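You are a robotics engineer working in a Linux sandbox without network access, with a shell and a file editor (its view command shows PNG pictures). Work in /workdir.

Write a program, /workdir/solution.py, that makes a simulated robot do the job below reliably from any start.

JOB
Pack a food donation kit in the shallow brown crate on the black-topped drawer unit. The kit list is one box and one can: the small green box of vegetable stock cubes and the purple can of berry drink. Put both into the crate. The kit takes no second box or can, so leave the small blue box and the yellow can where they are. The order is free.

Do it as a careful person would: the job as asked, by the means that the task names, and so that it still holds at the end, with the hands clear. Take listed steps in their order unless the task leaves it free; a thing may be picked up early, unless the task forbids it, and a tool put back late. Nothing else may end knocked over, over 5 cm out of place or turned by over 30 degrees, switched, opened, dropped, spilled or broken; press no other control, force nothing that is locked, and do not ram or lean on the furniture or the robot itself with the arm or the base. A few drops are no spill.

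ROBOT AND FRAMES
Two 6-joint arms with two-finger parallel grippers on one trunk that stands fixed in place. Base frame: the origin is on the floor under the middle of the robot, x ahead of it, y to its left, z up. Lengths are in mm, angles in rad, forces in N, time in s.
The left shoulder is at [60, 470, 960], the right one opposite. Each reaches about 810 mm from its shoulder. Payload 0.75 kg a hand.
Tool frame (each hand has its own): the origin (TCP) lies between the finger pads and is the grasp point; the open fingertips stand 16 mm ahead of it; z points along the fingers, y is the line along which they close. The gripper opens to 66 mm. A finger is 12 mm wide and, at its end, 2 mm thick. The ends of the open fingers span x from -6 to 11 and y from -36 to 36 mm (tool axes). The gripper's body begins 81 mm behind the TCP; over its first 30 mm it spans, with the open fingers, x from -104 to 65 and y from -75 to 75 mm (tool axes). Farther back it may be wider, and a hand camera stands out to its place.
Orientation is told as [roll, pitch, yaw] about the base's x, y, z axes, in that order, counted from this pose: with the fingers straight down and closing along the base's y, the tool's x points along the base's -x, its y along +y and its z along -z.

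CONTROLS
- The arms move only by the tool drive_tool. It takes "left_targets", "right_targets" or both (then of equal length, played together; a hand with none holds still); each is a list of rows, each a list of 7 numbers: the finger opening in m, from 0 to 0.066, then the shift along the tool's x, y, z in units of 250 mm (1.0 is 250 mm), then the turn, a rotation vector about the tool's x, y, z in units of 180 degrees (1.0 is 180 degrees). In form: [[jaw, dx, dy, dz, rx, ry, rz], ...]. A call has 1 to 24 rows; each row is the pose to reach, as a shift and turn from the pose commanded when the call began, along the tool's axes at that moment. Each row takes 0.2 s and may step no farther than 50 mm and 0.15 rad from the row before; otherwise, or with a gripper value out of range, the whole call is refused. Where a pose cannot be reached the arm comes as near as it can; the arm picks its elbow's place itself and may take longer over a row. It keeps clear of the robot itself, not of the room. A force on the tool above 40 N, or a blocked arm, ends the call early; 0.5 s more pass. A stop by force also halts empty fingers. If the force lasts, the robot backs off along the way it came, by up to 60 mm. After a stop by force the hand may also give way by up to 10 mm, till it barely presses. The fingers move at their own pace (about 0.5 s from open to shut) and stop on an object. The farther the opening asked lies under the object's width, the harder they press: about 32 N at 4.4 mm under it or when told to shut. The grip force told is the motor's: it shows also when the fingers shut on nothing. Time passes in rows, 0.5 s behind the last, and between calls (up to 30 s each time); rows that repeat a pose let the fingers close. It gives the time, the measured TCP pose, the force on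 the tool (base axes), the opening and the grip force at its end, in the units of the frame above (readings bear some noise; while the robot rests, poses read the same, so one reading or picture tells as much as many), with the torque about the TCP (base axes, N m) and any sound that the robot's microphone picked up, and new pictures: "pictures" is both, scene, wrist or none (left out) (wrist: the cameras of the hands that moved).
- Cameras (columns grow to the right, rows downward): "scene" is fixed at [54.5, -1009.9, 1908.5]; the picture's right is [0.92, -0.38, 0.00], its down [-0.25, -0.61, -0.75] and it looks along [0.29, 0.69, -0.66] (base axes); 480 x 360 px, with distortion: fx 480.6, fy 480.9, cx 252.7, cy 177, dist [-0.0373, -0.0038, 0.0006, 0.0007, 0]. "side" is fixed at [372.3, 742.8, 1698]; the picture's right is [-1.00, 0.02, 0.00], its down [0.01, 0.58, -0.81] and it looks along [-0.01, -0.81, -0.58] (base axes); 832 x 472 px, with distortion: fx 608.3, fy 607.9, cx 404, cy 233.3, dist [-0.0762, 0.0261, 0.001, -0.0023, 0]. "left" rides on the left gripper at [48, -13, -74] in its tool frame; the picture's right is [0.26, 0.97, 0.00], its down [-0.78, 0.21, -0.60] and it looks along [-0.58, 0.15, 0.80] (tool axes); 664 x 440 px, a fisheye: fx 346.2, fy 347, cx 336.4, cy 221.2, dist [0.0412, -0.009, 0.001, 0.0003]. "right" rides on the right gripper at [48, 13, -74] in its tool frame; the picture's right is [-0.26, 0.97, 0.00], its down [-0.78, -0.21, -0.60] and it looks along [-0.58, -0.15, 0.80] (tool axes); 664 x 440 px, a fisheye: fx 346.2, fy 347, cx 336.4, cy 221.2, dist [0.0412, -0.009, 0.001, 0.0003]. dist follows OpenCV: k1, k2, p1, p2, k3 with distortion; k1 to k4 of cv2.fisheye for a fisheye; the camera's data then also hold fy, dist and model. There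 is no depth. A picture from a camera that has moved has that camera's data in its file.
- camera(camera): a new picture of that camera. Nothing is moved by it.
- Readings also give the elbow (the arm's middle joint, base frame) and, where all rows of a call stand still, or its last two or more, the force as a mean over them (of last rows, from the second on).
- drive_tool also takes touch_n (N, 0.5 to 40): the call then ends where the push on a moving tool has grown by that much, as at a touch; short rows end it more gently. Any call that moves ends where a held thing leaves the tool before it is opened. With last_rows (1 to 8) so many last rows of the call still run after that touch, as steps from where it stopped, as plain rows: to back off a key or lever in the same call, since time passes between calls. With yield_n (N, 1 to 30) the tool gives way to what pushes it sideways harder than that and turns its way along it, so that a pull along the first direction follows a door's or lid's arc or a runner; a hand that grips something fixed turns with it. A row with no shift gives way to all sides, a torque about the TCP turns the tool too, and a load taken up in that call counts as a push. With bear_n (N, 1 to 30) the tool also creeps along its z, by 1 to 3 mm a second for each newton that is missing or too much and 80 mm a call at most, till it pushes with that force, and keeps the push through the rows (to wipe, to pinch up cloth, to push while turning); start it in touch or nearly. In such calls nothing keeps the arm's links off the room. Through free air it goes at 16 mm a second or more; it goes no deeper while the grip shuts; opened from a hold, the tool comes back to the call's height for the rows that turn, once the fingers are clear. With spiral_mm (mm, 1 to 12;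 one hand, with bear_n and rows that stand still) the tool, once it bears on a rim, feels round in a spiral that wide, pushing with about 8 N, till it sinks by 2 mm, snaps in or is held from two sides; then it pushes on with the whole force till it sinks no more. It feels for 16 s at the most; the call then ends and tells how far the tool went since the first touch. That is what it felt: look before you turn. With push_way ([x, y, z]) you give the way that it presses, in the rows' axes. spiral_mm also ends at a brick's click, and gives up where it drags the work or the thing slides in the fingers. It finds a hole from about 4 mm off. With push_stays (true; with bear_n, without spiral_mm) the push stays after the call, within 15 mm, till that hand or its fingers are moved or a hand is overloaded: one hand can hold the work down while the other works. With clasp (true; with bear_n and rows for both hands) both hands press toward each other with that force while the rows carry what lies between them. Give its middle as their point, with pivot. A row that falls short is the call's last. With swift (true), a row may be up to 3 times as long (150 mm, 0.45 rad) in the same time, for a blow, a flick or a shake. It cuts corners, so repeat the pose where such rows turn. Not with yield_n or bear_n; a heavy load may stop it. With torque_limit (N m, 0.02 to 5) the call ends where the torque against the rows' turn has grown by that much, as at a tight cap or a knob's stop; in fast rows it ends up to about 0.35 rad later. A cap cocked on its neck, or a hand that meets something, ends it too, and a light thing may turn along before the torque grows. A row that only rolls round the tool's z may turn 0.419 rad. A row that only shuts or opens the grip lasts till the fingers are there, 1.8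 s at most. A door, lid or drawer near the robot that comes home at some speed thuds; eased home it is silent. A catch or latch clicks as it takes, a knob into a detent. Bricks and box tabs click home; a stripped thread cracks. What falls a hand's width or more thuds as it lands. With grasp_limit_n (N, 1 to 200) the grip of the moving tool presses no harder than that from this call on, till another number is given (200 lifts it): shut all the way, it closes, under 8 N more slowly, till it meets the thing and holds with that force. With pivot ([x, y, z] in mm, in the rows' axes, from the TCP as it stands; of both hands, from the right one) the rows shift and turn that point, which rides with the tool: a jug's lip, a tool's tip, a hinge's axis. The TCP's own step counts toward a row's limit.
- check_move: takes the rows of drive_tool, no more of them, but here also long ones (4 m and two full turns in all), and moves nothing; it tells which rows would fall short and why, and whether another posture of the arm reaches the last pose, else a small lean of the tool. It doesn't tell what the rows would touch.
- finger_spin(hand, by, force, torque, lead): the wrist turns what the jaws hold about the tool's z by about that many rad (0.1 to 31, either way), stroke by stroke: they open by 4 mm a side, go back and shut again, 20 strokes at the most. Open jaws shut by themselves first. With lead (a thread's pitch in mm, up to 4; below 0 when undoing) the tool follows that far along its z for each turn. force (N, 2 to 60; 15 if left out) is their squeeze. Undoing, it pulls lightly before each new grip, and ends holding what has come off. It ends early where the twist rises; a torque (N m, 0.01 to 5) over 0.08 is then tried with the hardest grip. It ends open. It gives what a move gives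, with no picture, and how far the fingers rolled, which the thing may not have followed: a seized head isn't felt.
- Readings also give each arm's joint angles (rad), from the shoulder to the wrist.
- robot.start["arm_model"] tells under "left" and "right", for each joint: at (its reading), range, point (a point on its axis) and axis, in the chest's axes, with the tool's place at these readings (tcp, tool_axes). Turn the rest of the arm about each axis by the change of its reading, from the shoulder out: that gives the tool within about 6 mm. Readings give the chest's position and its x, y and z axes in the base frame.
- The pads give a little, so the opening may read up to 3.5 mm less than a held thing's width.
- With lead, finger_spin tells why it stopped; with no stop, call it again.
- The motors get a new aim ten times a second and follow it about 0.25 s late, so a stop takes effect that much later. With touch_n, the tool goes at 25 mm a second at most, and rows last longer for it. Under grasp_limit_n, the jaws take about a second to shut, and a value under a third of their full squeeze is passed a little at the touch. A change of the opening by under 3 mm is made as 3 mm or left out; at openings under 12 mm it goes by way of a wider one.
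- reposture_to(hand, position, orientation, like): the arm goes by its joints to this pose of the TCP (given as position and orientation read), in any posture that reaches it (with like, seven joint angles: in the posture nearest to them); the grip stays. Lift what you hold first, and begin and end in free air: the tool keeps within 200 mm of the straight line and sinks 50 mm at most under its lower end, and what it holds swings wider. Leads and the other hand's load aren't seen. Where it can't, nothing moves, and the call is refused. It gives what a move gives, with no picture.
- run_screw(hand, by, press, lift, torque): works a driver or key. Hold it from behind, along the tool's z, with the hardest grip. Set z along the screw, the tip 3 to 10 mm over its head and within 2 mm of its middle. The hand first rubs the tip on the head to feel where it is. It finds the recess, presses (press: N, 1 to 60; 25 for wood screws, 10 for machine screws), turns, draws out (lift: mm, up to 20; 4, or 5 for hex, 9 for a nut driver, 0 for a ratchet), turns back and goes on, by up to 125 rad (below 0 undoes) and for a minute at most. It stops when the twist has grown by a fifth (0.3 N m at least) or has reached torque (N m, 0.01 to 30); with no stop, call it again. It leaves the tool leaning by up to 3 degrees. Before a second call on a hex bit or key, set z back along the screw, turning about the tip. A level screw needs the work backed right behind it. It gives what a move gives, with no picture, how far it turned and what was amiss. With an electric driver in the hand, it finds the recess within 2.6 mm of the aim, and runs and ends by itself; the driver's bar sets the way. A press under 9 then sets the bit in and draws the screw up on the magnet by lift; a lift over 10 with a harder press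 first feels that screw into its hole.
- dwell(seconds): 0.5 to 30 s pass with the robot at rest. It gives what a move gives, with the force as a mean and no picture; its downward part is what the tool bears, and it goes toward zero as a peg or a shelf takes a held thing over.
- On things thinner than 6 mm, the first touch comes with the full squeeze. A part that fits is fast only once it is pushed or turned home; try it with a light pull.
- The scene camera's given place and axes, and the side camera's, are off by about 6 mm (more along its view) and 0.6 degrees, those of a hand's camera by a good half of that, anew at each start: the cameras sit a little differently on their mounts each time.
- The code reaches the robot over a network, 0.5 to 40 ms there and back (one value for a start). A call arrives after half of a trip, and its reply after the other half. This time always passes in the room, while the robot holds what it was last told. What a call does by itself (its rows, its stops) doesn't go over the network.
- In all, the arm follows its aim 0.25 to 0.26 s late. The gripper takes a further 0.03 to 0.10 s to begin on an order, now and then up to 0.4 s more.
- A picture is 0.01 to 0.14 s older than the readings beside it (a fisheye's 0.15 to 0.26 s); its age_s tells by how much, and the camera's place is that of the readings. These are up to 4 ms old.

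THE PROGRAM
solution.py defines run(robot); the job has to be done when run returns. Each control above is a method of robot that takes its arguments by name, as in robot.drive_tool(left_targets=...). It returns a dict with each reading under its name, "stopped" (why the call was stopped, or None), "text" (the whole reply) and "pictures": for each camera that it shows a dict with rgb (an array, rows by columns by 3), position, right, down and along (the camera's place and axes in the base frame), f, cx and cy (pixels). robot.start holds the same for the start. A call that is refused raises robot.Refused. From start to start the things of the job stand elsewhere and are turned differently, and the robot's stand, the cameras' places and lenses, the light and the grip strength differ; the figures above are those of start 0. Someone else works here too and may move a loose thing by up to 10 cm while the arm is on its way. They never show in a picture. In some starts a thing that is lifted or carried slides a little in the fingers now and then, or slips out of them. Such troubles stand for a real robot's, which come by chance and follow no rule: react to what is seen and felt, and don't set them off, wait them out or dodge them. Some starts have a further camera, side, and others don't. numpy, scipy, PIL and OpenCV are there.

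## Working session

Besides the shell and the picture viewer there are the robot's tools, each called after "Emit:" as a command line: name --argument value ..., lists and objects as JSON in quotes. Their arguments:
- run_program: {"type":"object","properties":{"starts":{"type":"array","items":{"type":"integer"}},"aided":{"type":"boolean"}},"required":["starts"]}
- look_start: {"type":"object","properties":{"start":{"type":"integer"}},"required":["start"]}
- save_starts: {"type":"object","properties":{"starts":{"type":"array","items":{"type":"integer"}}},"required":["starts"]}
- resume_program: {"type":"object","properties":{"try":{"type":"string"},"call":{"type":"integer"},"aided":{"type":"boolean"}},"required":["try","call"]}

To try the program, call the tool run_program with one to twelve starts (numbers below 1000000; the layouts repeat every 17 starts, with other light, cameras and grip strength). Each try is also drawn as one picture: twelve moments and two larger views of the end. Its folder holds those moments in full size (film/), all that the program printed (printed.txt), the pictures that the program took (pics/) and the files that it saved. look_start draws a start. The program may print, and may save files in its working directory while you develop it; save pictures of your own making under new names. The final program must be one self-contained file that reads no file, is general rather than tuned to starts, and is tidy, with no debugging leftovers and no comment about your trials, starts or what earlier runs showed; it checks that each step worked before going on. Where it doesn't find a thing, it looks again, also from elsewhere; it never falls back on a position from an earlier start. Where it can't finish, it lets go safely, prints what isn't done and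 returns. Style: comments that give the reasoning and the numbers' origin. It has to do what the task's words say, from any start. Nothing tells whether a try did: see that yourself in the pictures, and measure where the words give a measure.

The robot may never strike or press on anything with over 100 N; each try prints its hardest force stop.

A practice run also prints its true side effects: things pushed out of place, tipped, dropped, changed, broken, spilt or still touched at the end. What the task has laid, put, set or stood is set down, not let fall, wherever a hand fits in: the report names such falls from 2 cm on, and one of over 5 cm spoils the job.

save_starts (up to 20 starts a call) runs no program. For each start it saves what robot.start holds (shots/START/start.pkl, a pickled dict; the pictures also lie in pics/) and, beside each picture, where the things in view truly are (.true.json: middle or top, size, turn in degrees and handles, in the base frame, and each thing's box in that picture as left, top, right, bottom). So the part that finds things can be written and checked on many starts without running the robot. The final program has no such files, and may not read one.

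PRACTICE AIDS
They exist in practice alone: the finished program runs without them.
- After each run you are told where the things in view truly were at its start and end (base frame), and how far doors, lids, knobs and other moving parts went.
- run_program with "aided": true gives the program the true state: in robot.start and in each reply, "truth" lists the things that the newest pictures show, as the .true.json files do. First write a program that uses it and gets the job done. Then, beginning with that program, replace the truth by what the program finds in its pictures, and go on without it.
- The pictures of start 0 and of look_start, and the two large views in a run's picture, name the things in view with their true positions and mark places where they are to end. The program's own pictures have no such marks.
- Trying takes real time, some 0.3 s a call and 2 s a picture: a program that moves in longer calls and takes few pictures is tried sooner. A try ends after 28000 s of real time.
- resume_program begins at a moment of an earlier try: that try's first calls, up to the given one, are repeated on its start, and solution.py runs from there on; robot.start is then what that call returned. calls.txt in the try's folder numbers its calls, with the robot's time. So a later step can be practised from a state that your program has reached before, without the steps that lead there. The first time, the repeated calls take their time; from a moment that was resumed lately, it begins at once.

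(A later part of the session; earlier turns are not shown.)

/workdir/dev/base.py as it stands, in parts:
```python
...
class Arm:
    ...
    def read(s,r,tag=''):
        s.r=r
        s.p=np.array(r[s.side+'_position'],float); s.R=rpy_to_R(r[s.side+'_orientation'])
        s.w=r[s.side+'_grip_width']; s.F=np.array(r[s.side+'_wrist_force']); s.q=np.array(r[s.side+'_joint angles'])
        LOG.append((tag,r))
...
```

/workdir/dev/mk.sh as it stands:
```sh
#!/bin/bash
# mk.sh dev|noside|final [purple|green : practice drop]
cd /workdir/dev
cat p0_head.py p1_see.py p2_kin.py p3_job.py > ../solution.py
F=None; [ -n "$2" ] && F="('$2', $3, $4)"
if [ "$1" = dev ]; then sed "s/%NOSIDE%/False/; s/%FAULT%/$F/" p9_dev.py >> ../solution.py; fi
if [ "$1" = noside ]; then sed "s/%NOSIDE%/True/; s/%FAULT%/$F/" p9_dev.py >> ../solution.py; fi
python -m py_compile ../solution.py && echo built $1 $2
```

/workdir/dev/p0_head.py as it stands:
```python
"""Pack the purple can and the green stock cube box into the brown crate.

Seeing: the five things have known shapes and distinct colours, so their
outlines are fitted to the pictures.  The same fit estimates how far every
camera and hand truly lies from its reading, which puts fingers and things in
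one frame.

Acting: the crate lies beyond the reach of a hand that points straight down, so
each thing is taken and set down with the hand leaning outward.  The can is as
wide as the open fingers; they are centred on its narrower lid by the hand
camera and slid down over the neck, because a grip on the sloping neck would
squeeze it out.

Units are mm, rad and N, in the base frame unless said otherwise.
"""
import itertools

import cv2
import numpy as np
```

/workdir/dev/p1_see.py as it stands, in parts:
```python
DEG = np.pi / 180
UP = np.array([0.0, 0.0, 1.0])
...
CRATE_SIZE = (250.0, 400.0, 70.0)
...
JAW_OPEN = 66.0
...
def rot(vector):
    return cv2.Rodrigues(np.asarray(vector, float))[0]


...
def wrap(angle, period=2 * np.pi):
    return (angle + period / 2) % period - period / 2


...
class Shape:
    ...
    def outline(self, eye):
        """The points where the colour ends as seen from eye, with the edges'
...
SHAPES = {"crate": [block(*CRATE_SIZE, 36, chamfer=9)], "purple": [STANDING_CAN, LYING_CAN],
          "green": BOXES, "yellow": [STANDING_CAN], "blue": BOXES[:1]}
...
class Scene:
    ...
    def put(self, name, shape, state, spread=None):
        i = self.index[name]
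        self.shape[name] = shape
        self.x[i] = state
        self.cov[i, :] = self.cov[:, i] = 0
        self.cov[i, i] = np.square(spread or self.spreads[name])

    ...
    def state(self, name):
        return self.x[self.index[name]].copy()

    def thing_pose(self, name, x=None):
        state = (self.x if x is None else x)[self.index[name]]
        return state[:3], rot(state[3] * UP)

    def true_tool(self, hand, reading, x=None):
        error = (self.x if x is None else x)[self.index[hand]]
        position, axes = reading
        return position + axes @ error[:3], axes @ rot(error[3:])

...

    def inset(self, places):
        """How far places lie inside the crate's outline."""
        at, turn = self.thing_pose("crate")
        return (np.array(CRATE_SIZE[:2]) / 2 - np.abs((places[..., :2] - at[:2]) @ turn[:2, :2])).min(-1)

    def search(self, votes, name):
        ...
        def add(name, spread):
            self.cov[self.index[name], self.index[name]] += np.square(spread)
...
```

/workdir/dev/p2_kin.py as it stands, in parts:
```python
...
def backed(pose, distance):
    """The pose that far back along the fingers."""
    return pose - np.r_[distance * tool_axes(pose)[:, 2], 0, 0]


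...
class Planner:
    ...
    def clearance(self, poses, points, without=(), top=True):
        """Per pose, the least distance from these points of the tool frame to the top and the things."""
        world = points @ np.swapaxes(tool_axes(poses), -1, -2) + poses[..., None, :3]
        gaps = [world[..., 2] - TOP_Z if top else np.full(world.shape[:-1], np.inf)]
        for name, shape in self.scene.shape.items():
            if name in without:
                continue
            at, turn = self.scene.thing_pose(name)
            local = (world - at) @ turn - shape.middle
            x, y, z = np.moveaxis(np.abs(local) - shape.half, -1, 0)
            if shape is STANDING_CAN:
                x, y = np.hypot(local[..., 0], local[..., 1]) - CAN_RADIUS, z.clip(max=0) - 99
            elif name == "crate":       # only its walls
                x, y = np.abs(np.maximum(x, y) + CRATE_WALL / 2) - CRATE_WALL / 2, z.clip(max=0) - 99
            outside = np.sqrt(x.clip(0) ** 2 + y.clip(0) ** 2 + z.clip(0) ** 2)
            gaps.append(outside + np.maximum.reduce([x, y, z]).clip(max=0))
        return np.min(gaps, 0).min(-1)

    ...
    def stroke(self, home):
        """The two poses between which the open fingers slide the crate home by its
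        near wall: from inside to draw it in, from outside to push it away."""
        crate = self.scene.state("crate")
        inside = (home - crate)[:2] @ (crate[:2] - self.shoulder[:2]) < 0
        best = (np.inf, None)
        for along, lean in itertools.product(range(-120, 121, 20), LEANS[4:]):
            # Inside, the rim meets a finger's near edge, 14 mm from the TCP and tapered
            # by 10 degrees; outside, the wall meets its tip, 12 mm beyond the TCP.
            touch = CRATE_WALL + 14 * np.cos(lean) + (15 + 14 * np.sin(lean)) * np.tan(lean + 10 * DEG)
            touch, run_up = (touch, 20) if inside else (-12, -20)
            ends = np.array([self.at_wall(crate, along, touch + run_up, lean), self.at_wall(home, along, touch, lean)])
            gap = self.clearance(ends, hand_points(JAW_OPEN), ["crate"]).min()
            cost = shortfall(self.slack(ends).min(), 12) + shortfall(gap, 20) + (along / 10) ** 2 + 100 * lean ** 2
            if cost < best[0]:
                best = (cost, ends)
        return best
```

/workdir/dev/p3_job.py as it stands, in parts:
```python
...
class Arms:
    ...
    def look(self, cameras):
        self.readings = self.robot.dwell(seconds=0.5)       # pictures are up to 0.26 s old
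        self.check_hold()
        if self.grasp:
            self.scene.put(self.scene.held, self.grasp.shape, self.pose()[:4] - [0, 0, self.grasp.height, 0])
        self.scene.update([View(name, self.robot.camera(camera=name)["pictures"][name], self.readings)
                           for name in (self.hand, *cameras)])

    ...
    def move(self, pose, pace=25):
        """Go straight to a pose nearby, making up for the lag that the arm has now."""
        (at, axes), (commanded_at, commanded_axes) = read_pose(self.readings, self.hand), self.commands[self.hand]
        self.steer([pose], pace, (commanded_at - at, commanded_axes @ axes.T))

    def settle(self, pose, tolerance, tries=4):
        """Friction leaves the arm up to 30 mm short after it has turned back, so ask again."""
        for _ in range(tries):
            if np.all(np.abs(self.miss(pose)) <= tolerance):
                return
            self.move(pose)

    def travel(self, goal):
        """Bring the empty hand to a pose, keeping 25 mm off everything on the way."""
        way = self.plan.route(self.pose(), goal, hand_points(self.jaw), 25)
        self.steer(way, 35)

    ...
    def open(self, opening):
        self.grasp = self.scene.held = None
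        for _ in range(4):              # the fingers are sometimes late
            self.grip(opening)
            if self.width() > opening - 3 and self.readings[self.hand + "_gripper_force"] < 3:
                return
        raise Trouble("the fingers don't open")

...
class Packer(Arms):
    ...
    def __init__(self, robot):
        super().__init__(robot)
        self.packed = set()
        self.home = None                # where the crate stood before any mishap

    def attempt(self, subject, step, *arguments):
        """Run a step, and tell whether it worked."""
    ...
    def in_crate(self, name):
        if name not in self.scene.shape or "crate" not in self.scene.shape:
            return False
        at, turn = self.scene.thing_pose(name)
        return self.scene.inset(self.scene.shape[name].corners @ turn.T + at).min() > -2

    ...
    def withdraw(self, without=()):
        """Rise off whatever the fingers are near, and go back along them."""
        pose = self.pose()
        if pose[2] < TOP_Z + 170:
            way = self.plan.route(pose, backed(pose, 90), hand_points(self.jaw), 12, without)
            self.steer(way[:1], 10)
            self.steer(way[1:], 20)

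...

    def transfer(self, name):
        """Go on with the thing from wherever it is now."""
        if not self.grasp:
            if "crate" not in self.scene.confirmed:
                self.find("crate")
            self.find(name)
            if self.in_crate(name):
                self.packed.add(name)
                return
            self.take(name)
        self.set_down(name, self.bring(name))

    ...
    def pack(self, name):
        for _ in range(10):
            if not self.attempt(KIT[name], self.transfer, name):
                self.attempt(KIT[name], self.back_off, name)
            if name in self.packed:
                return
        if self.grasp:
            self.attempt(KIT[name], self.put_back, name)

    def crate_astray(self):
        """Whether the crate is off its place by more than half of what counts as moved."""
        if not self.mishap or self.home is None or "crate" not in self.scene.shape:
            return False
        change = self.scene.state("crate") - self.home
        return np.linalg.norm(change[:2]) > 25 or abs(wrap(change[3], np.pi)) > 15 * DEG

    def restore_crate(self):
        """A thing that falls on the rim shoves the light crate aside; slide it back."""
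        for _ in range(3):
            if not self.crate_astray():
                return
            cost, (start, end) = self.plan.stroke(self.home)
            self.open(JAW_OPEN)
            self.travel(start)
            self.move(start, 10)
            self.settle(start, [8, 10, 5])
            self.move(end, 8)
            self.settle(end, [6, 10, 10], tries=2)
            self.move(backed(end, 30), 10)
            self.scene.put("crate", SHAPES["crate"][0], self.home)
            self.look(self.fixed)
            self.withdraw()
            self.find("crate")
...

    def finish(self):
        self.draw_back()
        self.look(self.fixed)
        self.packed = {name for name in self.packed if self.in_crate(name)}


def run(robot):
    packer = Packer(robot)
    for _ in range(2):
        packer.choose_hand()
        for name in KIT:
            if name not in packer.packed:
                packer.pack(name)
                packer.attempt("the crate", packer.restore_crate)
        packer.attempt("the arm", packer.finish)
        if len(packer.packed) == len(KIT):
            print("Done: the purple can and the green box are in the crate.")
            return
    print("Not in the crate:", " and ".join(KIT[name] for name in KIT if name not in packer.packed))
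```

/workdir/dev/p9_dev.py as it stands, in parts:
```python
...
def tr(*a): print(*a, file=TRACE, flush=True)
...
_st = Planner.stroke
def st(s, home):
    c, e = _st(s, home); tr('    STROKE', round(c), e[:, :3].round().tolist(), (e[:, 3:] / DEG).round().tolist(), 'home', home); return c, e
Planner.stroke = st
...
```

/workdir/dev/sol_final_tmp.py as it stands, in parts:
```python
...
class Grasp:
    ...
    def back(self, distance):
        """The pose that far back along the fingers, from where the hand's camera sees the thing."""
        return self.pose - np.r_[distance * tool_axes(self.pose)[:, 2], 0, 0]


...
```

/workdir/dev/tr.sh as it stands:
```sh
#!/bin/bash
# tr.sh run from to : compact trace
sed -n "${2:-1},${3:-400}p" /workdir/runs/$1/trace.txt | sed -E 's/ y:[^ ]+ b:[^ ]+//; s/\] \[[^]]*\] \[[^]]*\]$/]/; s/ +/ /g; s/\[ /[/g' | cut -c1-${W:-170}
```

View /workdir/dev/t.png

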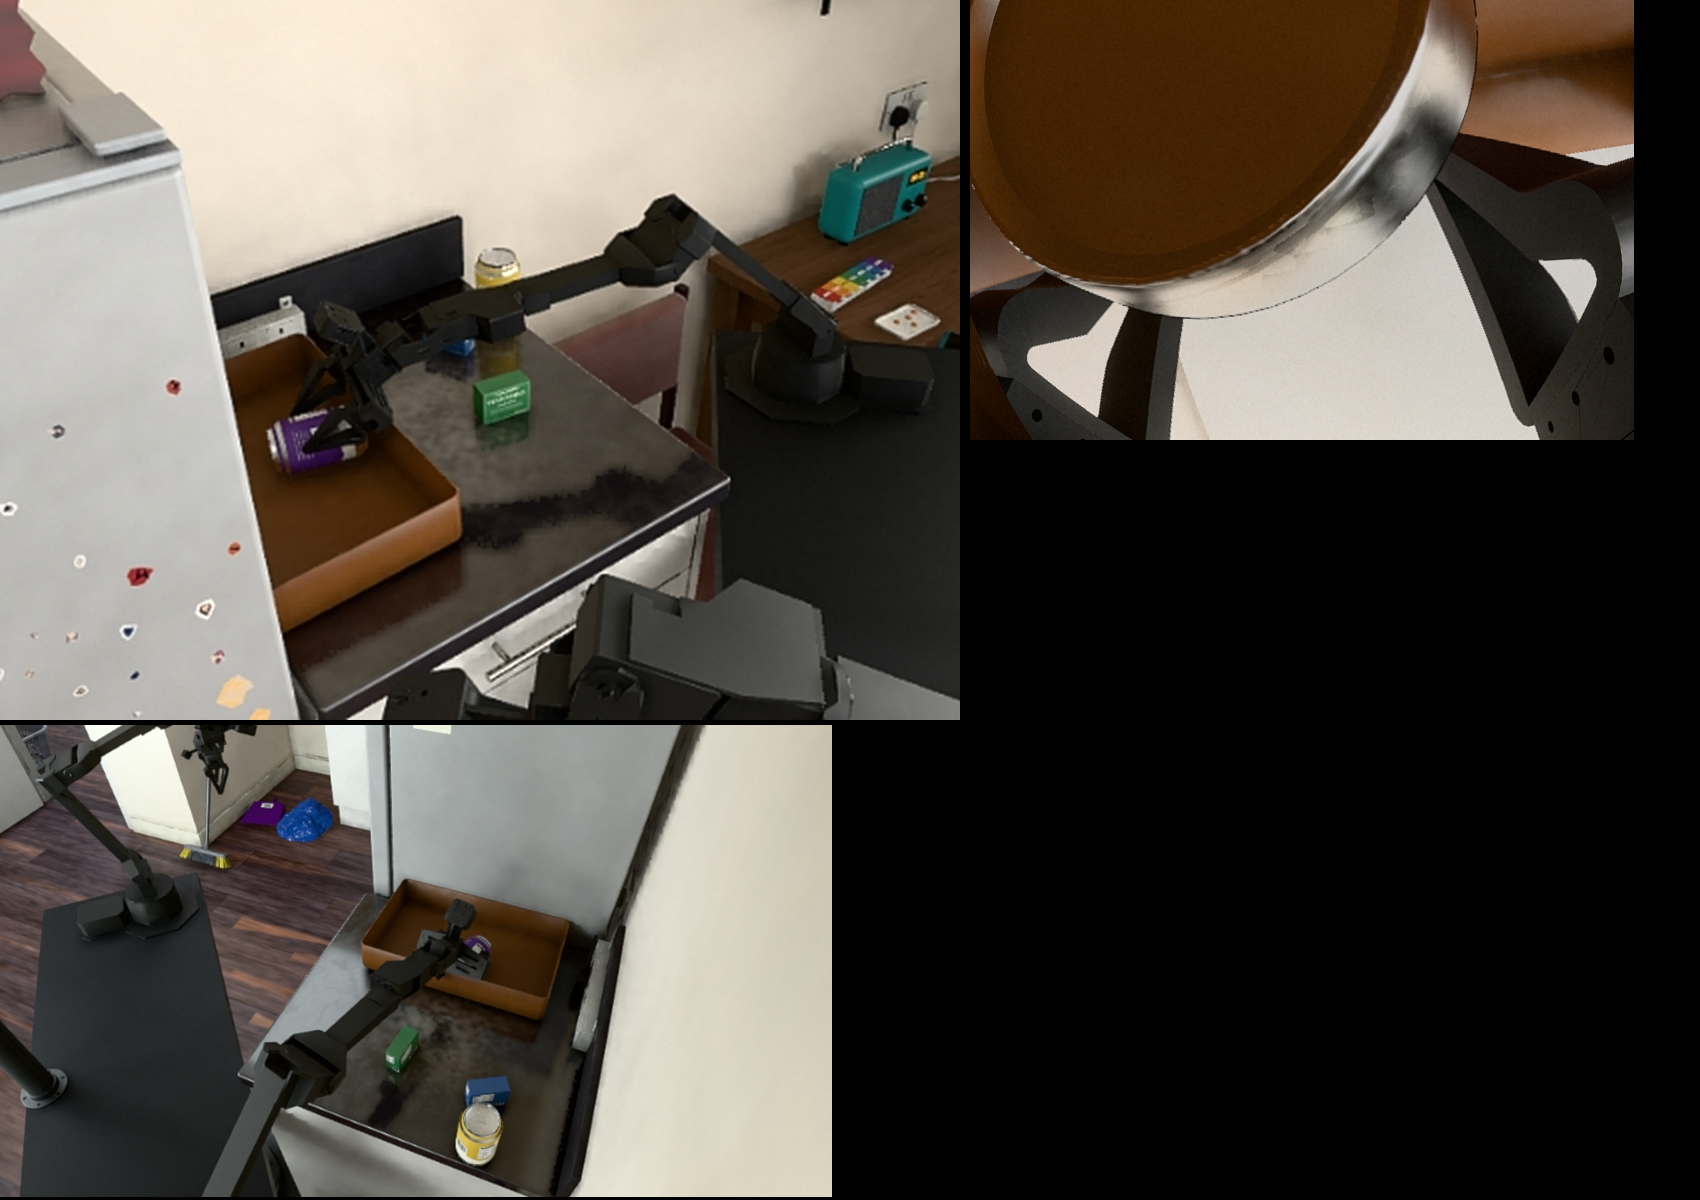

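```bash
cd /workdir/dev; python - <<'E'
s=open('p1_see.py').read()
s=s.replace('''    def inset(self, places):
        """How far places lie inside the crate's outline."""
        at, turn = self.thing_pose("crate")
        return (np.array(CRATE_SIZE[:2]) / 2 - np.abs((places[..., :2] - at[:2]) @ turn[:2, :2])).min(-1)
''','''    def inset(self, places, crate=None):
        """How far places lie inside the outline of the crate, where it is or in that state."""
        crate = self.state("crate") if crate is None else crate
        local = (places[..., :2] - crate[:2]) @ rot(crate[3] * UP)[:2, :2]
        return (np.array(CRATE_SIZE[:2]) / 2 - np.abs(local)).min(-1)
''')
s=s.replace('''    def true_tool(self''','''    def corners(self, name):
        at, turn = self.thing_pose(name)
        return self.shape[name].corners @ turn.T + at

    def true_tool(self''',1)
open('p1_see.py','w').write(s)

s=open('p3_job.py').read()
s=s.replace('''        at, turn = self.scene.thing_pose(name)
        return self.scene.inset(self.scene.shape[name].corners @ turn.T + at).min() > -2
''','''        return self.scene.inset(self.scene.corners(name)).min() > -2
''')
a=s.index('    def crate_astray');b=s.index('    def finish')
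s=s[:a]+s[b:]
s=s.replace('''    def transfer(self, name):''','''    def crate_astray(self):
        """Whether a mishap has left the crate off its place by half of what counts as moved."""
        if not self.mishap or self.home is None or "crate" not in self.scene.shape:
            return False
        change = self.scene.state("crate") - self.home
        return np.linalg.norm(change[:2]) > 25 or abs(wrap(change[3], np.pi)) > 15 * DEG

    def slide_crate(self):
        """A can that falls on the rim shoves the light crate aside; slide it back."""
        self.strokes += 1
        start, end = self.plan.stroke(self.home)
        self.open(JAW_OPEN)
        self.travel(start)
        self.move(start, 10)
        self.settle(start, [8, 10, 5])
        for pose in np.linspace(start, end, 5)[1:]:     # in parts, as the arm's lag changes on the way
            self.move(pose, 8)
        self.move(backed(end, 30), 10)
        self.scene.put("crate", SHAPES["crate"][0], self.home)
        self.look(self.fixed)
        self.withdraw()

    def transfer(self, name):''')
s=s.replace('''            if self.in_crate(name):
                self.packed.add(name)
                return
''','''            inside = self.in_crate(name)
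            # The crate goes back at once, unless the fallen thing lies in its way.
            if self.crate_astray() and self.strokes < 4 and (
                    inside or self.scene.inset(self.scene.corners(name), self.home).max() < -15):
                self.slide_crate()
                return
            if inside:
                self.packed.add(name)
                return
''')
s=s.replace('''        self.home = None                # where the crate stood before any mishap
''','''        self.home = None                # where the crate stood before any mishap
        self.strokes = 0                # how often it has been slid back
''')
s=s.replace('''                packer.attempt("the crate", packer.restore_crate)
''','')
s=s.replace("for _ in range(10):\n            if not self.attempt","for _ in range(12):\n            if not self.attempt")
open('p3_job.py','w').write(s)
s=open('p2_kin.py').read()
s=s.replace('''                best = (cost, ends)
        return best
''','''                best = (cost, ends)
        return best[1]
''')
open('p2_kin.py','w').write(s)
s=open('p9_dev.py').read()
s=s.replace("c, e = _st(s, home); tr('    STROKE', round(c), ","e = _st(s, home); tr('    STROKE', ").replace("'home', home); return c, e","'home', home); return e")
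open('p9_dev.py','w').write(s)
E
cat > res.py <<'E'
E
./mk.sh noside purple -120 10
```

```text
built noside purple
```

Emit:
run_program --starts '[2,4,5,6,8,10,11,12]'

```text
start 2: the program ran to its end; ended at 181 s after 160 calls; force stops 0; side effects: none; picture: runs/013_start2/film.png
truly, at the start (base frame, mm): stock cube box middle [486.0, -205.0, 930.0], turned -139.0 degrees; onion tray middle [674.0, -95.0, 940.0], turned 57.0 degrees; drink can middle [405.0, -179.0, 962.0], turned 48.0 degrees; stock cube box middle [576.0, -386.0, 930.0], turned 164.0 degrees; drink can middle [515.0, -461.0, 962.0], turned 138.0 degrees
truly, at the end (base frame, mm): stock cube box middle [551.0, -79.0, 934.0], turned -142.0 degrees; onion tray middle [674.0, -95.0, 940.0], turned 56.0 degrees; drink can middle [668.0, -160.0, 966.0], turned 37.0 degrees; stock cube box middle [576.0, -386.0, 930.0], turned 164.0 degrees; drink can middle [515.0, -461.0, 962.0], turned 138.0 degrees
truly, parts that move: top kitchen drawer slides from 0 (shut) to 400 (open) mm: 0 at the start, 0 to 0 on the way, 0 at the end; second kitchen drawer slides from 0 (shut) to 400 (open) mm: 0 at the start, 0 to 0 on the way, 0 at the end; third kitchen drawer slides from 0 (shut) to 400 (open) mm: 0 at the start, 0 to 0 on the way, 0 at the end
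the purple can: it slipped out of the fingers
the purple can: it slipped out of the fingers
the purple can: it slipped out of the fingers
the purple can: it isn't where it was
Done: the purple can and the green box are in the crate.

start 4: the program ran to its end; ended at 123 s after 103 calls; force stops 0; side effects: none; picture: runs/013_start4/film.png
truly, at the start (base frame, mm): stock cube box middle [376.0, -215.0, 930.0], turned -113.0 degrees; onion tray middle [619.0, -47.0, 940.0], turned -132.0 degrees; drink can middle [284.0, -153.0, 962.0], turned 165.0 degrees; stock cube box middle [597.0, -318.0, 930.0], turned -111.0 degrees; drink can middle [561.0, -431.0, 962.0], turned -70.0 degrees
truly, at the end (base frame, mm): stock cube box middle [505.0, -11.0, 934.0], turned -133.0 degrees; onion tray middle [620.0, -47.0, 940.0], turned -132.0 degrees; drink can middle [624.0, -78.0, 942.0], turned 124.0 degrees; stock cube box middle [597.0, -318.0, 930.0], turned -111.0 degrees; drink can middle [561.0, -431.0, 962.0], turned -70.0 degrees
truly, parts that move: top kitchen drawer slides from 0 (shut) to 400 (open) mm: 0 at the start, 0 to 0 on the way, 0 at the end; second kitchen drawer slides from 0 (shut) to 400 (open) mm: 0 at the start, 0 to 0 on the way, 0 at the end; third kitchen drawer slides from 0 (shut) to 400 (open) mm: 0 at the start, 0 to 0 on the way, 0 at the end
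the purple can: it slipped out of the fingers
Done: the purple can and the green box are in the crate.

start 5: the program ran to its end; ended at 202 s after 165 calls; force stops 0; side effects: none; picture: runs/013_start5/film.png
truly, at the start (base frame, mm): stock cube box middle [301.0, -79.0, 930.0], turned 159.0 degrees; onion tray middle [574.0, 25.0, 940.0], turned -135.0 degrees; drink can middle [349.0, -221.0, 962.0], turned -58.0 degrees; stock cube box middle [591.0, -320.0, 930.0], turned 143.0 degrees; drink can middle [517.0, -395.0, 962.0], turned 95.0 degrees
truly, at the end (base frame, mm): stock cube box middle [524.0, -2.0, 934.0], turned -134.0 degrees; onion tray middle [568.0, 23.0, 940.0], turned -135.0 degrees; drink can middle [633.0, -11.0, 942.0], turned -51.0 degrees; stock cube box middle [591.0, -320.0, 930.0], turned 143.0 degrees; drink can middle [517.0, -395.0, 962.0], turned 95.0 degrees
truly, parts that move: top kitchen drawer slides from 0 (shut) to 400 (open) mm: 0 at the start, 0 to 0 on the way, 0 at the end; second kitchen drawer slides from 0 (shut) to 400 (open) mm: 0 at the start, 0 to 0 on the way, 0 at the end; third kitchen drawer slides from 0 (shut) to 400 (open) mm: 0 at the start, 0 to 0 on the way, 0 at the end; fridge door turns from 0 (shut) to 100 (open) degrees: 0 at the start, 0 to 0 on the way, 0 at the end
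the purple can: it slipped out of the fingers
the purple can: the fingers shut to 61 mm
the purple can: the fingers don't open
the purple can: the arm stopped in row 6 (right hand): the held thing left the tool; the commanded pose is now the measured one
the green box: it slipped out of the fingers
Done: the purple can and the green box are in the crate.

start 6: the program ran to its end; ended at 109 s after 97 calls; force stops 0; side effects: none; picture: runs/013_start6/film.png
truly, at the start (base frame, mm): stock cube box middle [342.0, -136.0, 930.0], turned 90.0 degrees; onion tray middle [609.0, -153.0, 940.0], turned 46.0 degrees; drink can middle [280.0, -242.0, 962.0], turned -50.0 degrees; stock cube box middle [464.0, -288.0, 930.0], turned 176.0 degrees; drink can middle [488.0, -390.0, 962.0], turned -48.0 degrees; top kitchen drawer middle [521.0, -186.0, 784.0], slid to 0.0 (shut 0.0, open 400.0)
truly, at the end (base frame, mm): stock cube box middle [516.0, -89.0, 934.0], turned 41.0 degrees; onion tray middle [625.0, -139.0, 940.0], turned 43.0 degrees; drink can middle [604.0, -178.0, 942.0], turned -60.0 degrees; stock cube box middle [463.0, -296.0, 930.0], turned -179.0 degrees; drink can middle [488.0, -390.0, 962.0], turned -48.0 degrees
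truly, parts that move: top kitchen drawer slides from 0 (shut) to 400 (open) mm: 0 at the start, 0 to 0 on the way, 0 at the end; second kitchen drawer slides from 0 (shut) to 400 (open) mm: 0 at the start, 0 to 0 on the way, 0 at the end; third kitchen drawer slides from 0 (shut) to 400 (open) mm: 0 at the start, 0 to 0 on the way, 0 at the end
the purple can: it slipped out of the fingers
Done: the purple can and the green box are in the crate.

start 8: the program ran to its end; ended at 121 s after 94 calls; force stops 0; side effects: none; picture: runs/013_start8/film.png
truly, at the start (base frame, mm): stock cube box middle [324.0, -134.0, 930.0], turned -46.0 degrees; onion tray middle [700.0, -103.0, 940.0], turned -136.0 degrees; drink can middle [303.0, -221.0, 962.0], turned 98.0 degrees; stock cube box middle [509.0, -250.0, 930.0], turned 117.0 degrees; drink can middle [369.0, -288.0, 962.0], turned 135.0 degrees
truly, at the end (base frame, mm): stock cube box middle [590.0, -52.0, 934.0], turned 39.0 degrees; onion tray middle [703.0, -101.0, 940.0], turned -137.0 degrees; drink can middle [652.0, -115.0, 966.0], turned 15.0 degrees; stock cube box middle [524.0, -279.0, 930.0], turned 112.0 degrees; drink can middle [369.0, -288.0, 962.0], turned 135.0 degrees
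truly, parts that move: top kitchen drawer slides from 0 (shut) to 400 (open) mm: 0 at the start, 0 to 0 on the way, 0 at the end; second kitchen drawer slides from 0 (shut) to 400 (open) mm: 0 at the start, 0 to 0 on the way, 0 at the end; third kitchen drawer slides from 0 (shut) to 400 (open) mm: 0 at the start, 0 to 0 on the way, 0 at the end
the purple can: it slipped out of the fingers
Done: the purple can and the green box are in the crate.

start 10: the program ran to its end; ended at 131 s after 110 calls; force stops 0; side effects: none; picture: runs/013_start10/film.png
truly, at the start (base frame, mm): stock cube box middle [349.0, -136.0, 930.0], turned 67.0 degrees; onion tray middle [607.0, -76.0, 940.0], turned -131.0 degrees; drink can middle [280.0, -249.0, 962.0], turned -45.0 degrees; stock cube box middle [436.0, -249.0, 930.0], turned 103.0 degrees; drink can middle [513.0, -346.0, 962.0], turned 174.0 degrees; top kitchen drawer middle [521.0, -186.0, 784.0], slid to 0.0 (shut 0.0, open 400.0)
truly, at the end (base frame, mm): stock cube box middle [494.0, -26.0, 934.0], turned 45.0 degrees; onion tray middle [614.0, -69.0, 940.0], turned -131.0 degrees; drink can middle [619.0, -95.0, 942.0], turned 126.0 degrees; stock cube box middle [425.0, -261.0, 930.0], turned 118.0 degrees; drink can middle [513.0, -346.0, 962.0], turned 174.0 degrees
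truly, parts that move: top kitchen drawer slides from 0 (shut) to 400 (open) mm: 0 at the start, 0 to 0 on the way, 0 at the end; second kitchen drawer slides from 0 (shut) to 400 (open) mm: 0 at the start, 0 to 0 on the way, 0 at the end; third kitchen drawer slides from 0 (shut) to 400 (open) mm: 0 at the start, 0 to 0 on the way, 0 at the end; fridge door turns from 0 (shut) to 100 (open) degrees: 0 at the start, 0 to 0 on the way, 0 at the end
the purple can: it slipped out of the fingers
Done: the purple can and the green box are in the crate.

start 11: the program ran to its end; ended at 601 s after 414 calls; force stops 0; side effects: stock cubes was pushed out of place; picture: runs/013_start11/film.png
truly, at the start (base frame, mm): stock cube box middle [477.0, -126.0, 930.0], turned -63.0 degrees; onion tray middle [646.0, -23.0, 940.0], turned -133.0 degrees; drink can middle [354.0, -194.0, 962.0], turned -79.0 degrees; stock cube box middle [544.0, -192.0, 930.0], turned -118.0 degrees; drink can middle [473.0, -306.0, 962.0], turned -168.0 degrees
truly, at the end (base frame, mm): stock cube box middle [503.0, -111.0, 930.0], turned -43.0 degrees; onion tray middle [639.0, -44.0, 940.0], turned -132.0 degrees; drink can middle [558.0, -52.0, 942.0], turned -44.0 degrees; stock cube box middle [583.0, -226.0, 930.0], turned -111.0 degrees; drink can middle [473.0, -306.0, 962.0], turned -168.0 degrees
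truly, parts that move: top kitchen drawer slides from 0 (shut) to 400 (open) mm: 0 at the start, 0 to 0 on the way, 0 at the end; second kitchen drawer slides from 0 (shut) to 400 (open) mm: 0 at the start, 0 to 0 on the way, 0 at the end; third kitchen drawer slides from 0 (shut) to 400 (open) mm: 0 at the start, 0 to 0 on the way, 0 at the end
the purple can: it slipped out of the fingers
the purple can: it has been moved
the green box: it isn't where it was
the green box: it isn't where it was
the green box: it isn't where it was
the green box: it isn't where it was
the green box: it isn't where it was
the green box: it isn't where it was
the green box: it isn't where it was
the green box: it isn't where it was
the green box: it isn't where it was
the green box: it isn't where it was
the green box: it isn't where it was
the green box: it isn't where it was
the green box: it isn't where it was
the green box: it isn't where it was
the green box: it isn't where it was
the green box: it isn't where it was
the green box: it isn't where it was
the green box: it isn't where it was
the green box: it isn't where it was
the green box: it isn't where it was
the green box: it isn't where it was
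the green box: it isn't where it was
the green box: it isn't where it was
the green box: it isn't where it was
Not in the crate: the green box

start 12: the program ran to its end; ended at 118 s after 100 calls; force stops 0; side effects: none; picture: runs/013_start12/film.png
truly, at the start (base frame, mm): stock cube box middle [404.0, -76.0, 930.0], turned -135.0 degrees; onion tray middle [612.0, 18.0, 940.0], turned -133.0 degrees; drink can middle [258.0, -166.0, 962.0], turned 41.0 degrees; stock cube box middle [530.0, -198.0, 930.0], turned 43.0 degrees; drink can middle [423.0, -293.0, 962.0], turned -166.0 degrees
truly, at the end (base frame, mm): stock cube box middle [521.0, 34.0, 934.0], turned -132.0 degrees; onion tray middle [612.0, 18.0, 940.0], turned -133.0 degrees; drink can middle [638.0, -75.0, 966.0], turned 41.0 degrees; stock cube box middle [530.0, -198.0, 930.0], turned 43.0 degrees; drink can middle [423.0, -293.0, 962.0], turned -166.0 degrees
truly, parts that move: top kitchen drawer slides from 0 (shut) to 400 (open) mm: 0 at the start, 0 to 0 on the way, 0 at the end; second kitchen drawer slides from 0 (shut) to 400 (open) mm: 0 at the start, 0 to 0 on the way, 0 at the end; third kitchen drawer slides from 0 (shut) to 400 (open) mm: 0 at the start, 0 to 0 on the way, 0 at the end; fridge door turns from 0 (shut) to 100 (open) degrees: 0 at the start, 0 to 0 on the way, 0 at the end
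the purple can: it slipped out of the fingers
Done: the purple can and the green box are in the crate.
```

```bash
cd /workdir/dev; W=190 ./tr.sh 013_start11 14 105
```

```text
 18 t= 18.5 take/settle n= 1 -> [350.5 -196. 982.8] 43 35.1 e=[0.2 0.3 7.6] F=[1.8 1.2 8.3] w=66.1 g=0.1 
 19 t= 19.8 take/grip n= 3 -> [350.6 -196. 982.7] 43 35.0 e=[0.3 0.3 7.5] F=[-0.8 -3. 5.2] w=65.1 g=29.9 
 20 t= 21.3 bring/carry n= 4 -> [348.4 -197.3 1017.2] 44 32.6 e=[-2.2 -1.3 -15.7] F=[0.6 0.3 -13.9] w=65.1 g=30.0 
 FAULT at row 5 inset -73 [-130. -113. -105. -96. -79. -61. -44. -27. -10. 8. 25. 42. 60. 77. 94.]
 21 t= 25.0 bring/carry n=14 -> [459.2 -160.9 1105.3] 39 35.0 e=[-2.6 -1.9 0.7] F=[-11.8 -8.4 -7.4] w=0.0 g=21.8 
 22 t= 26.5 back_off/open/grip n= 3 -> [459.4 -160.9 1105.5] 39 35.0 e=[-2.4 -1.9 0.9] F=[-9.2 -6.1 -3.6] w=56.0 g=0.0 
 23 t= 28.1 find/travel n= 5 -> [396.7 -210. 1150.2] 38 10.3 e=[-1.7 -2. 0.6] F=[-13.7 -11.4 -13.7] w=56.0 g=0.1 
 LOOK c:611,-61,47(0.6/0.8) p:510,-167,130!1(0.6/0.7) g:478,-118,157(0.9/0.5) [1.6 -1.4 -6. ]
 GRASP purple 539 [510.3 -166.7 940.1] [-50.5 25. ] 66.0
 27 t= 31.9 take/open/grip n= 3 -> [397.6 -209.6 1154.2] 38 7.5 e=[-2.3 -1.8 1.7] F=[-14.2 -11.1 -14.3] w=65.8 g=0.1 
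 28 t= 37.4 take/travel n=24 -> [482.7 -139.8 1056.4] -48 41.1 e=[-0.6 -0.2 0.7] F=[-17.2 -25.3 -10.5] w=65.8 g=0.0 
 29 t= 38.2 take/travel n= 1 -> [486.4 -137.4 1052.4] -50 44.6 e=[0.3 0. 0.7] F=[-18.4 -25.7 -9.4] w=65.8 g=0.2 
 LOOK c:612,-61,47(0.1/0.8) p:510,-163,131!1(0.2/0.6) g:479,-118,157(0.0/0.5) [2.6 -7.5 -6.6]
 33 t= 41.0 take n= 5 -> [490.9 -138.8 991.3] -49 25.9 e=[0.6 2.3 -11.6] F=[22.3 23.5 9.9] w=66.1 g=0.5 
 34 t= 41.8 take/settle n= 1 -> [491.5 -140.8 997.6] -49 24.6 e=[1.5 2.7 -17.7] F=[23.6 24.4 6.6] w=65.8 g=0.0 
 35 t= 42.5 take/settle n= 1 -> [492. -142.2 1002.3] -49 24.9 e=[3. 1.7 -19.1] F=[15.4 12.7 0.7] w=65.8 g=0.2 
 LOOK c:557,-114,45(-0.0/0.8) p:519,-193,-7!1(0.8/0.8) g:481,-113,160(0.4/0.1) [1.1 -8.9 -10.9]
 39 t= 45.3 back_off/open/grip n= 3 -> [490.3 -143.1 1007.7] -48 25.6 e=[2.7 1.7 -18.2] F=[14.2 12.7 -0.3] w=65.8 g=0.1 
 40 t= 46.4 back_off/withdraw n= 3 -> [489.9 -142.9 1029. ] -48 45.0 e=[-0.4 0.2 1.2] F=[-20.9 -25.8 -10.6] w=65.8 g=0.0 
 41 t= 47.5 back_off/withdraw n= 5 -> [483.2 -134.3 1055.5] -48 45.3 e=[18.9 -19.9 -33.5] F=[-5.4 -9.6 -0.2] w=65.8 g=0.1 ['right hand out of reach, approached as far as the arm can: row 3 (
 42 t= 52.9 find/travel n=24 -> [459.5 -254. 1090. ] 27 14.8 e=[17.9 -18.4 -47.9] F=[-2.2 -0.9 -9.9] w=65.8 g=0.0 
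 43 t= 53.6 find/travel n= 1 -> [456.9 -259. 1095.2] 31 13.5 e=[17.5 -18.1 -47. ] F=[-3.2 -0.8 -9.3] w=65.8 g=0.1 
 LOOK c:585,-89,47(0.3/0.8) p:520,-193,-7!1(0.7/0.8) g:481,-115,160(0.3/0.5) [7. -0.3 -2.5]
 GRASP purple 247 [520.2 -193.2 943.3] [-6.9 25. ] 66.0
 47 t= 57.1 take/open/grip n= 3 -> [448.8 -253.8 1088.9] 29 7.3 e=[17.3 -18.8 -44.2] F=[-1.4 -0.4 -6.9] w=65.8 g=0.1 
 48 t= 60.1 take/travel n=12 -> [476.3 -206.4 1036.4] -7 24.4 e=[14.8 -20.4 -33.8] F=[3. 1.6 4. ] w=65.8 g=0.1 
 LOOK c:586,-89,47(0.2/0.8) p:521,-193,-7!1(0.6/0.9) g:483,-116,160(0.2/0.5) [0.8 -5.9 -3.6]
 52 t= 62.6 take n= 3 -> [490.5 -192.6 1007.3] -7 25.1 e=[13.8 -22.4 -32.6] F=[-15.1 -12.2 -6.4] w=65.8 g=0.1 
 LOOK c:586,-88,47(0.1/0.8) p:521,-194,-6!1(0.5/0.9) g:483,-116,159(0.4/0.5) [0.6 -7.1 -3.7]
 56 t= 66.2 take n= 9 -> [519.6 -189.8 946. ] -6 25.2 e=[13.1 -18.2 -28.8] F=[-9.2 -5.3 0.2] w=65.8 g=0.0 
 57 t= 67.5 take/grip n= 3 -> [520.1 -189.7 945.7] -6 25.0 e=[13.6 -18.1 -29.2] F=[-7.7 -4.2 2.4] w=65.1 g=29.6 
 58 t= 70.0 bring/carry n= 9 -> [535.6 -209.8 1054.2] -6 23.5 e=[15.4 -20.1 -41.6] F=[-15.4 -10.2 -13.4] w=65.1 g=29.9 
 59 t= 72.5 bring/carry n=10 -> [521.6 -28.8 1048.8] 46 44.6 e=[13.3 -21. -39. ] F=[-8.3 -8.2 -3.4] w=65.1 g=30.5 
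 LOOK c:587,-88,47(0.1/0.7) p:522,-28,46!1(0.0/0.5) g:478,-127,-17(0.0/0.4) [6.8 -1.1 -4.5]
 SPOT purple [508.2 -7.8 947.8] [45.9 30. ]
 63 t= 75.6 set_down n= 6 -> [520. -25. 973.6] 46 33.5 e=[11.7 -17.2 -34.3] F=[-20.8 -19. -8.1] w=65.1 g=29.6 
 64 t= 76.9 set_down n= 4 -> [522.6 -24.7 969.5] 46 33.7 e=[14.3 -16.9 -18.2] F=[-2.3 -2. 9.2] w=64.8 g=29.4 
 65 t= 78.0 set_down n= 3 -> [524.2 -23.7 969. ] 46 34.3 e=[15.9 -15.9 -3.4] F=[-3. -1.3 17.6] w=64.8 g=29.6 
 66 t= 79.1 set_down n= 3 -> [525.2 -22.7 968.4] 46 34.7 e=[16.9 -14.9 9.2] F=[-17. -14.7 16.3] w=64.8 g=29.7 
 67 t= 80.0 set_down n= 2 -> [526.5 -21.9 967.6] 46 35.1 e=[18.2 -14.1 15.5] F=[-10.3 -8.3 21.7] w=64.8 g=29.7 
 68 t= 80.7 set_down n= 1 -> [527.1 -21.5 967.4] 46 35.3 e=[18.8 -13.7 20.4] F=[-6.5 -5.4 25.5] w=64.8 g=29.5 
 69 t= 82.6 set_down n= 7 -> [535.9 -24.8 964.8] 47 38.7 e=[8.7 -3.2 -2.1] F=[8.5 15.4 20.4] w=64.8 g=29.1 
 70 t= 83.8 set_down/open/grip n= 3 -> [542.6 -37.3 940.6] 46 36.0 e=[15.5 -15.8 -26.7] F=[3.2 3.5 3.9] w=66.1 g=0.0 
 71 t= 85.1 set_down/withdraw n= 4 -> [554.2 -56. 947.9] 46 34.6 e=[11.6 -18.7 -42.9] F=[-19.3 -13.4 -7.9] w=66.1 g=0.0 
 72 t= 86.6 set_down/withdraw n= 5 -> [521.3 -93.4 984.2] 46 34.1 e=[15.5 -18.1 -49.5] F=[19.2 14.4 2.4] w=66.1 g=0.1 
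 73 t= 88.3 find/travel n= 6 -> [464.5 -127.2 1081. ] 43 23.0 e=[19.6 -17.3 -52.3] F=[-0.4 -1.5 -8.4] w=66.1 g=0.1 
 LOOK c:587,-90,47(0.5/0.8) p:547,-52,49!1(0.6/0.8) g:484,-124,-37(0.8/0.1) [4. 1.2 -4.1]
 STROKE [[392.0, -122.0, 961.0], [430.0, -78.0, 961.0]] [[47.0, 20.0], [46.0, 20.0]] home [611.7 -61.4 905.9 0.8]
 77 t= 91.0 slide_crate/open/grip n= 3 -> [464.3 -123.9 1083.7] 44 23.0 e=[18.7 -17.5 -50.5] F=[1.3 -0.9 -6.6] w=66.1 g=0.0 
 78 t= 92.9 slide_crate/travel n= 7 -> [408. -140.7 989.1] 47 18.8 e=[16.3 -18.8 -41.7] F=[14.9 12.1 3.2] w=66.1 g=0.0 
 79 t= 94.4 slide_crate n= 4 -> [392.5 -123.1 968.8] 47 21.1 e=[17.2 -19.8 -33.6] F=[5.5 4.5 3.3] w=66.1 g=0.1 
 80 t= 95.1 slide_crate/settle n= 1 -> [391.3 -122. 966.7] 47 20.7 e=[16.8 -19.8 -27.5] F=[-2.3 -4.5 2. ] w=66.1 g=0.1 
 81 t= 95.8 slide_crate/settle n= 1 -> [390.2 -121.5 960.1] 47 19.9 e=[15.4 -19.3 -28.1] F=[-3.7 -2.8 2. ] w=66.1 g=0.0 
 82 t= 96.8 slide_crate n= 2 -> [398.8 -112.8 956.4] 47 19.3 e=[12.8 -21.2 -32.6] F=[-13.1 -10.9 -3.2] w=66.1 g=0.1 
 83 t= 97.9 slide_crate n= 3 -> [411.9 -98.9 962.1] 47 20.0 e=[13.7 -20.2 -31.3] F=[-13.4 -13.2 -4.4] w=66.1 g=0.1 
 84 t= 98.8 slide_crate n= 2 -> [421.1 -88.6 960.9] 46 20.0 e=[14.2 -20. -31.2] F=[-13. -14.8 -3.4] w=66.1 g=0.0 
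 85 t= 99.7 slide_crate n= 2 -> [430.4 -78.9 961.1] 46 19.9 e=[14.2 -21.3 -31. ] F=[-14.2 -15.5 -4.4] w=66.1 g=0.0 
 86 t=100.8 slide_crate n= 3 -> [425.3 -84.1 968.5] 46 18.3 e=[16.2 -20.2 -51.7] F=[-1.3 -1.1 -8.6] w=66.1 g=0.0 
 LOOK c:623,-59,52(0.5/0.7) p:549,-49,51!1(0.2/0.7) g:500,-111,137(0.6/0.1) [2.2 1.3 0. ]
 90 t=103.6 slide_crate/withdraw n= 4 -> [441.8 -102. 987.3] 47 16.3 e=[14.6 -20.2 -49.1] F=[-3.1 -3.9 -8.3] w=66.1 g=0.1 
 91 t=105.1 slide_crate/withdraw n= 5 -> [425.1 -119.4 1053.6] 47 16.2 e=[17.1 -17.2 -48.3] F=[-2.3 -1.7 -9.4] w=66.1 g=0.0 
 92 t=106.8 find/travel n= 6 -> [471.3 -147.3 1072.2] 41 22.7 e=[17.1 -16.9 -50.9] F=[-1.2 0.4 -8.7] w=66.1 g=0.1 
 LOOK c:627,-55,51(0.6/0.7) p:555,-47,45!1(0.4/0.7) g:499,-110,140(1.1/0.1) [-0.6 1.6 0. ]
 96 t=109.7 find/travel n= 5 -> [448.4 -186. 1094.1] 40 13.5 e=[21.6 -16.6 -48. ] F=[-1.4 -1.6 -9.4] w=66.1 g=0.0 
 LOOK c:630,-53,50(0.6/0.7) p:557,-46,42!1(0.6/0.7) g:498,-111,139(1.1/0.3) [-0.1 1.1 -3.2]
 GRASP green 3022 [498.3 -111.3 944.5] [-40.6 40. ] 44.0
100 t=112.7 take/open/grip n= 3 -> [446.7 -187.2 1099.5] 38 13.5 e=[20.6 -16.5 -45.6] F=[-3.2 -1.5 -8.6] w=44.1 g=0.1 
101 t=118.0 take/travel n=24 -> [477.4 -100.9 1019.6] -40 59.3 e=[15.7 -20.9 -32.4] F=[-11.6 -22. -4.1] w=44.1 g=0.1 
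 LOOK c:633,-54,49(0.1/0.7) p:560,-49,43!1(0.1/0.8) g:499,-113,137(0.0/0.3) [-5.4 -1.1 -9.4]
105 t=120.6 back_off/open/grip n= 3 -> [473.7 -100.5 1027.5] -39 65.5 e=[16.2 -20.2 -31.8] F=[-12.4 -23.9 -3.8] w=56.0 g=0.0 
106 t=121.7 back_off/withdraw n= 3 -> [488.3 -117.9 1031.4] -39 76.0 e=[14.6 -17.4 -36.2] F=[6.2 12.5 4.7] w=56.0 g=0.1 
107 t=123.7 back_off/withdraw n= 7 -> [427.2 -69.8 1033.2] -39 85.6 e=[17.1 -20.9 -31.7] F=[-10.4 -27.3 -1.1] w=56.0 g=0.0 
108 t=128.8 find/travel n=23 -> [440.4 -193.3 1110. ] 39 15.4 e=[13.7 -20.9 -32.1] F=[-17.7 -10.4 -11.5] w=56.0 g=0.0 
 LOOK c:638,-52,47(0.6/0.7) p:562,-51,44!1(0.5/0.9) g:499,-117,137(1.0/0.3) [4.7 -2.6 -6.4]
 GRASP green 1613 [499.2 -116.5 944.3] [-43.3 40. ] 44.0
112 t=131.6 take/open/grip n= 3 -> [433.8 -199.8 1105.4] 38 9.5 e=[13.7 -20.9 -31.8] F=[-15.1 -10.7 -11.5] w=44.1 g=0.2 
113 t=136.9 take/travel n=24 -> [480.8 -103. 1019.1] -43 59.4 e=[16.8 -19.5 -32.8] F=[-14.6 -25.2 -4.9] w=44.1 g=0.1 
 LOOK c:638,-52,47(0.1/0.7) p:564,-53,44!1(0.0/0.9) g:501,-118,136(0.0/0.2) [-7.1 -3.5 -8.5]
117 t=139.8 back_off/open/grip n= 3 -> [482.6 -105.7 1031.7] -41 65.1 e=[16.9 -18.5 -31.4] F=[-6.3 -10. -0.2] w=56.0 g=0.0 
118 t=141.2 back_off/withdraw n= 4 -> [498. -124.2 1048.9] -41 84.6 e=[15.3 -18.5 -32.9] F=[5.2 11.3 4.1] w=56.0 g=0.1 
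119 t=142.9 back_off/withdraw n= 6 -> [437.9 -70.7 1047.5] -41 84.9 e=[16.7 -18.7 -32.1] F=[-11.6 -29.7 -2.4] w=56.0 g=0.0 
120 t=148.2 find/travel n=24 -> [441.2 -191. 1105.1] 35 18.5 e=[12.6 -19.7 -32.3] F=[-15.3 -10.5 -10.7] w=56.0 g=0.0 
121 t=149.2 find/travel n= 1 -> [440.8 -195.4 1111.1] 39 15.0 e=[12.9 -18.9 -31.1] F=[-16.5 -11.9 -11.8] w=56.0 g=0.1 
 LOOK c:639,-53,46(0.5/0.7) p:564,-53,45!1(0.5/0.8) g:501,-118,135(1.0/0.3) [5.8 -4.7 -6.6]
 GRASP green 3586 [501.2 -117.6 940.3] [-45. 40.] 44.0
125 t=152.2 take/open/grip n= 3 -> [432.1 -203.1 1106.9] 38 10.2 e=[13.4 -18.5 -30.8] F=[-2.4 -1.5 0.5] w=44.1 g=0.0 
126 t=157.5 take/travel n=24 -> [482.2 -103. 1025. ] -45 59.6 e=[15. -19.4 -32.8] F=[-16.3 -27.6 -5.5] w=44.1 g=0.0 
 LOOK c:639,-53,47(0.1/0.7) p:564,-54,45!1(0.0/0.8) g:501,-118,136(0.0/0.3) [-6.8 -3.7 -7.6]
130 t=160.1 back_off/open/grip n= 3 -> [486.5 -105.3 1036.1] -44 64.8 e=[15.4 -18.4 -33.2] F=[-15.9 -26.8 -4.9] w=56.0 g=0.1 
131 t=161.3 back_off/withdraw n= 3 -> [501.2 -121.5 1045.7] -44 84.4 e=[14.6 -16.2 -30.4] F=[4.4 6.8 4.6] w=56.0 g=0.0 
132 t=163.1 back_off/withdraw n= 6 -> [446.4 -67.9 1042.2] -44 84.7 e=[18.8 -18.7 -32.2] F=[-14.3 -30.7 -2.4] w=56.0 g=0.0 
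133 t=168.4 find/travel n=24 -> [443.8 -184.2 1099.7] 30 22.4 e=[13.9 -18.6 -32.5] F=[-15. -10.7 -9.9] w=56.0 g=0.0 
```

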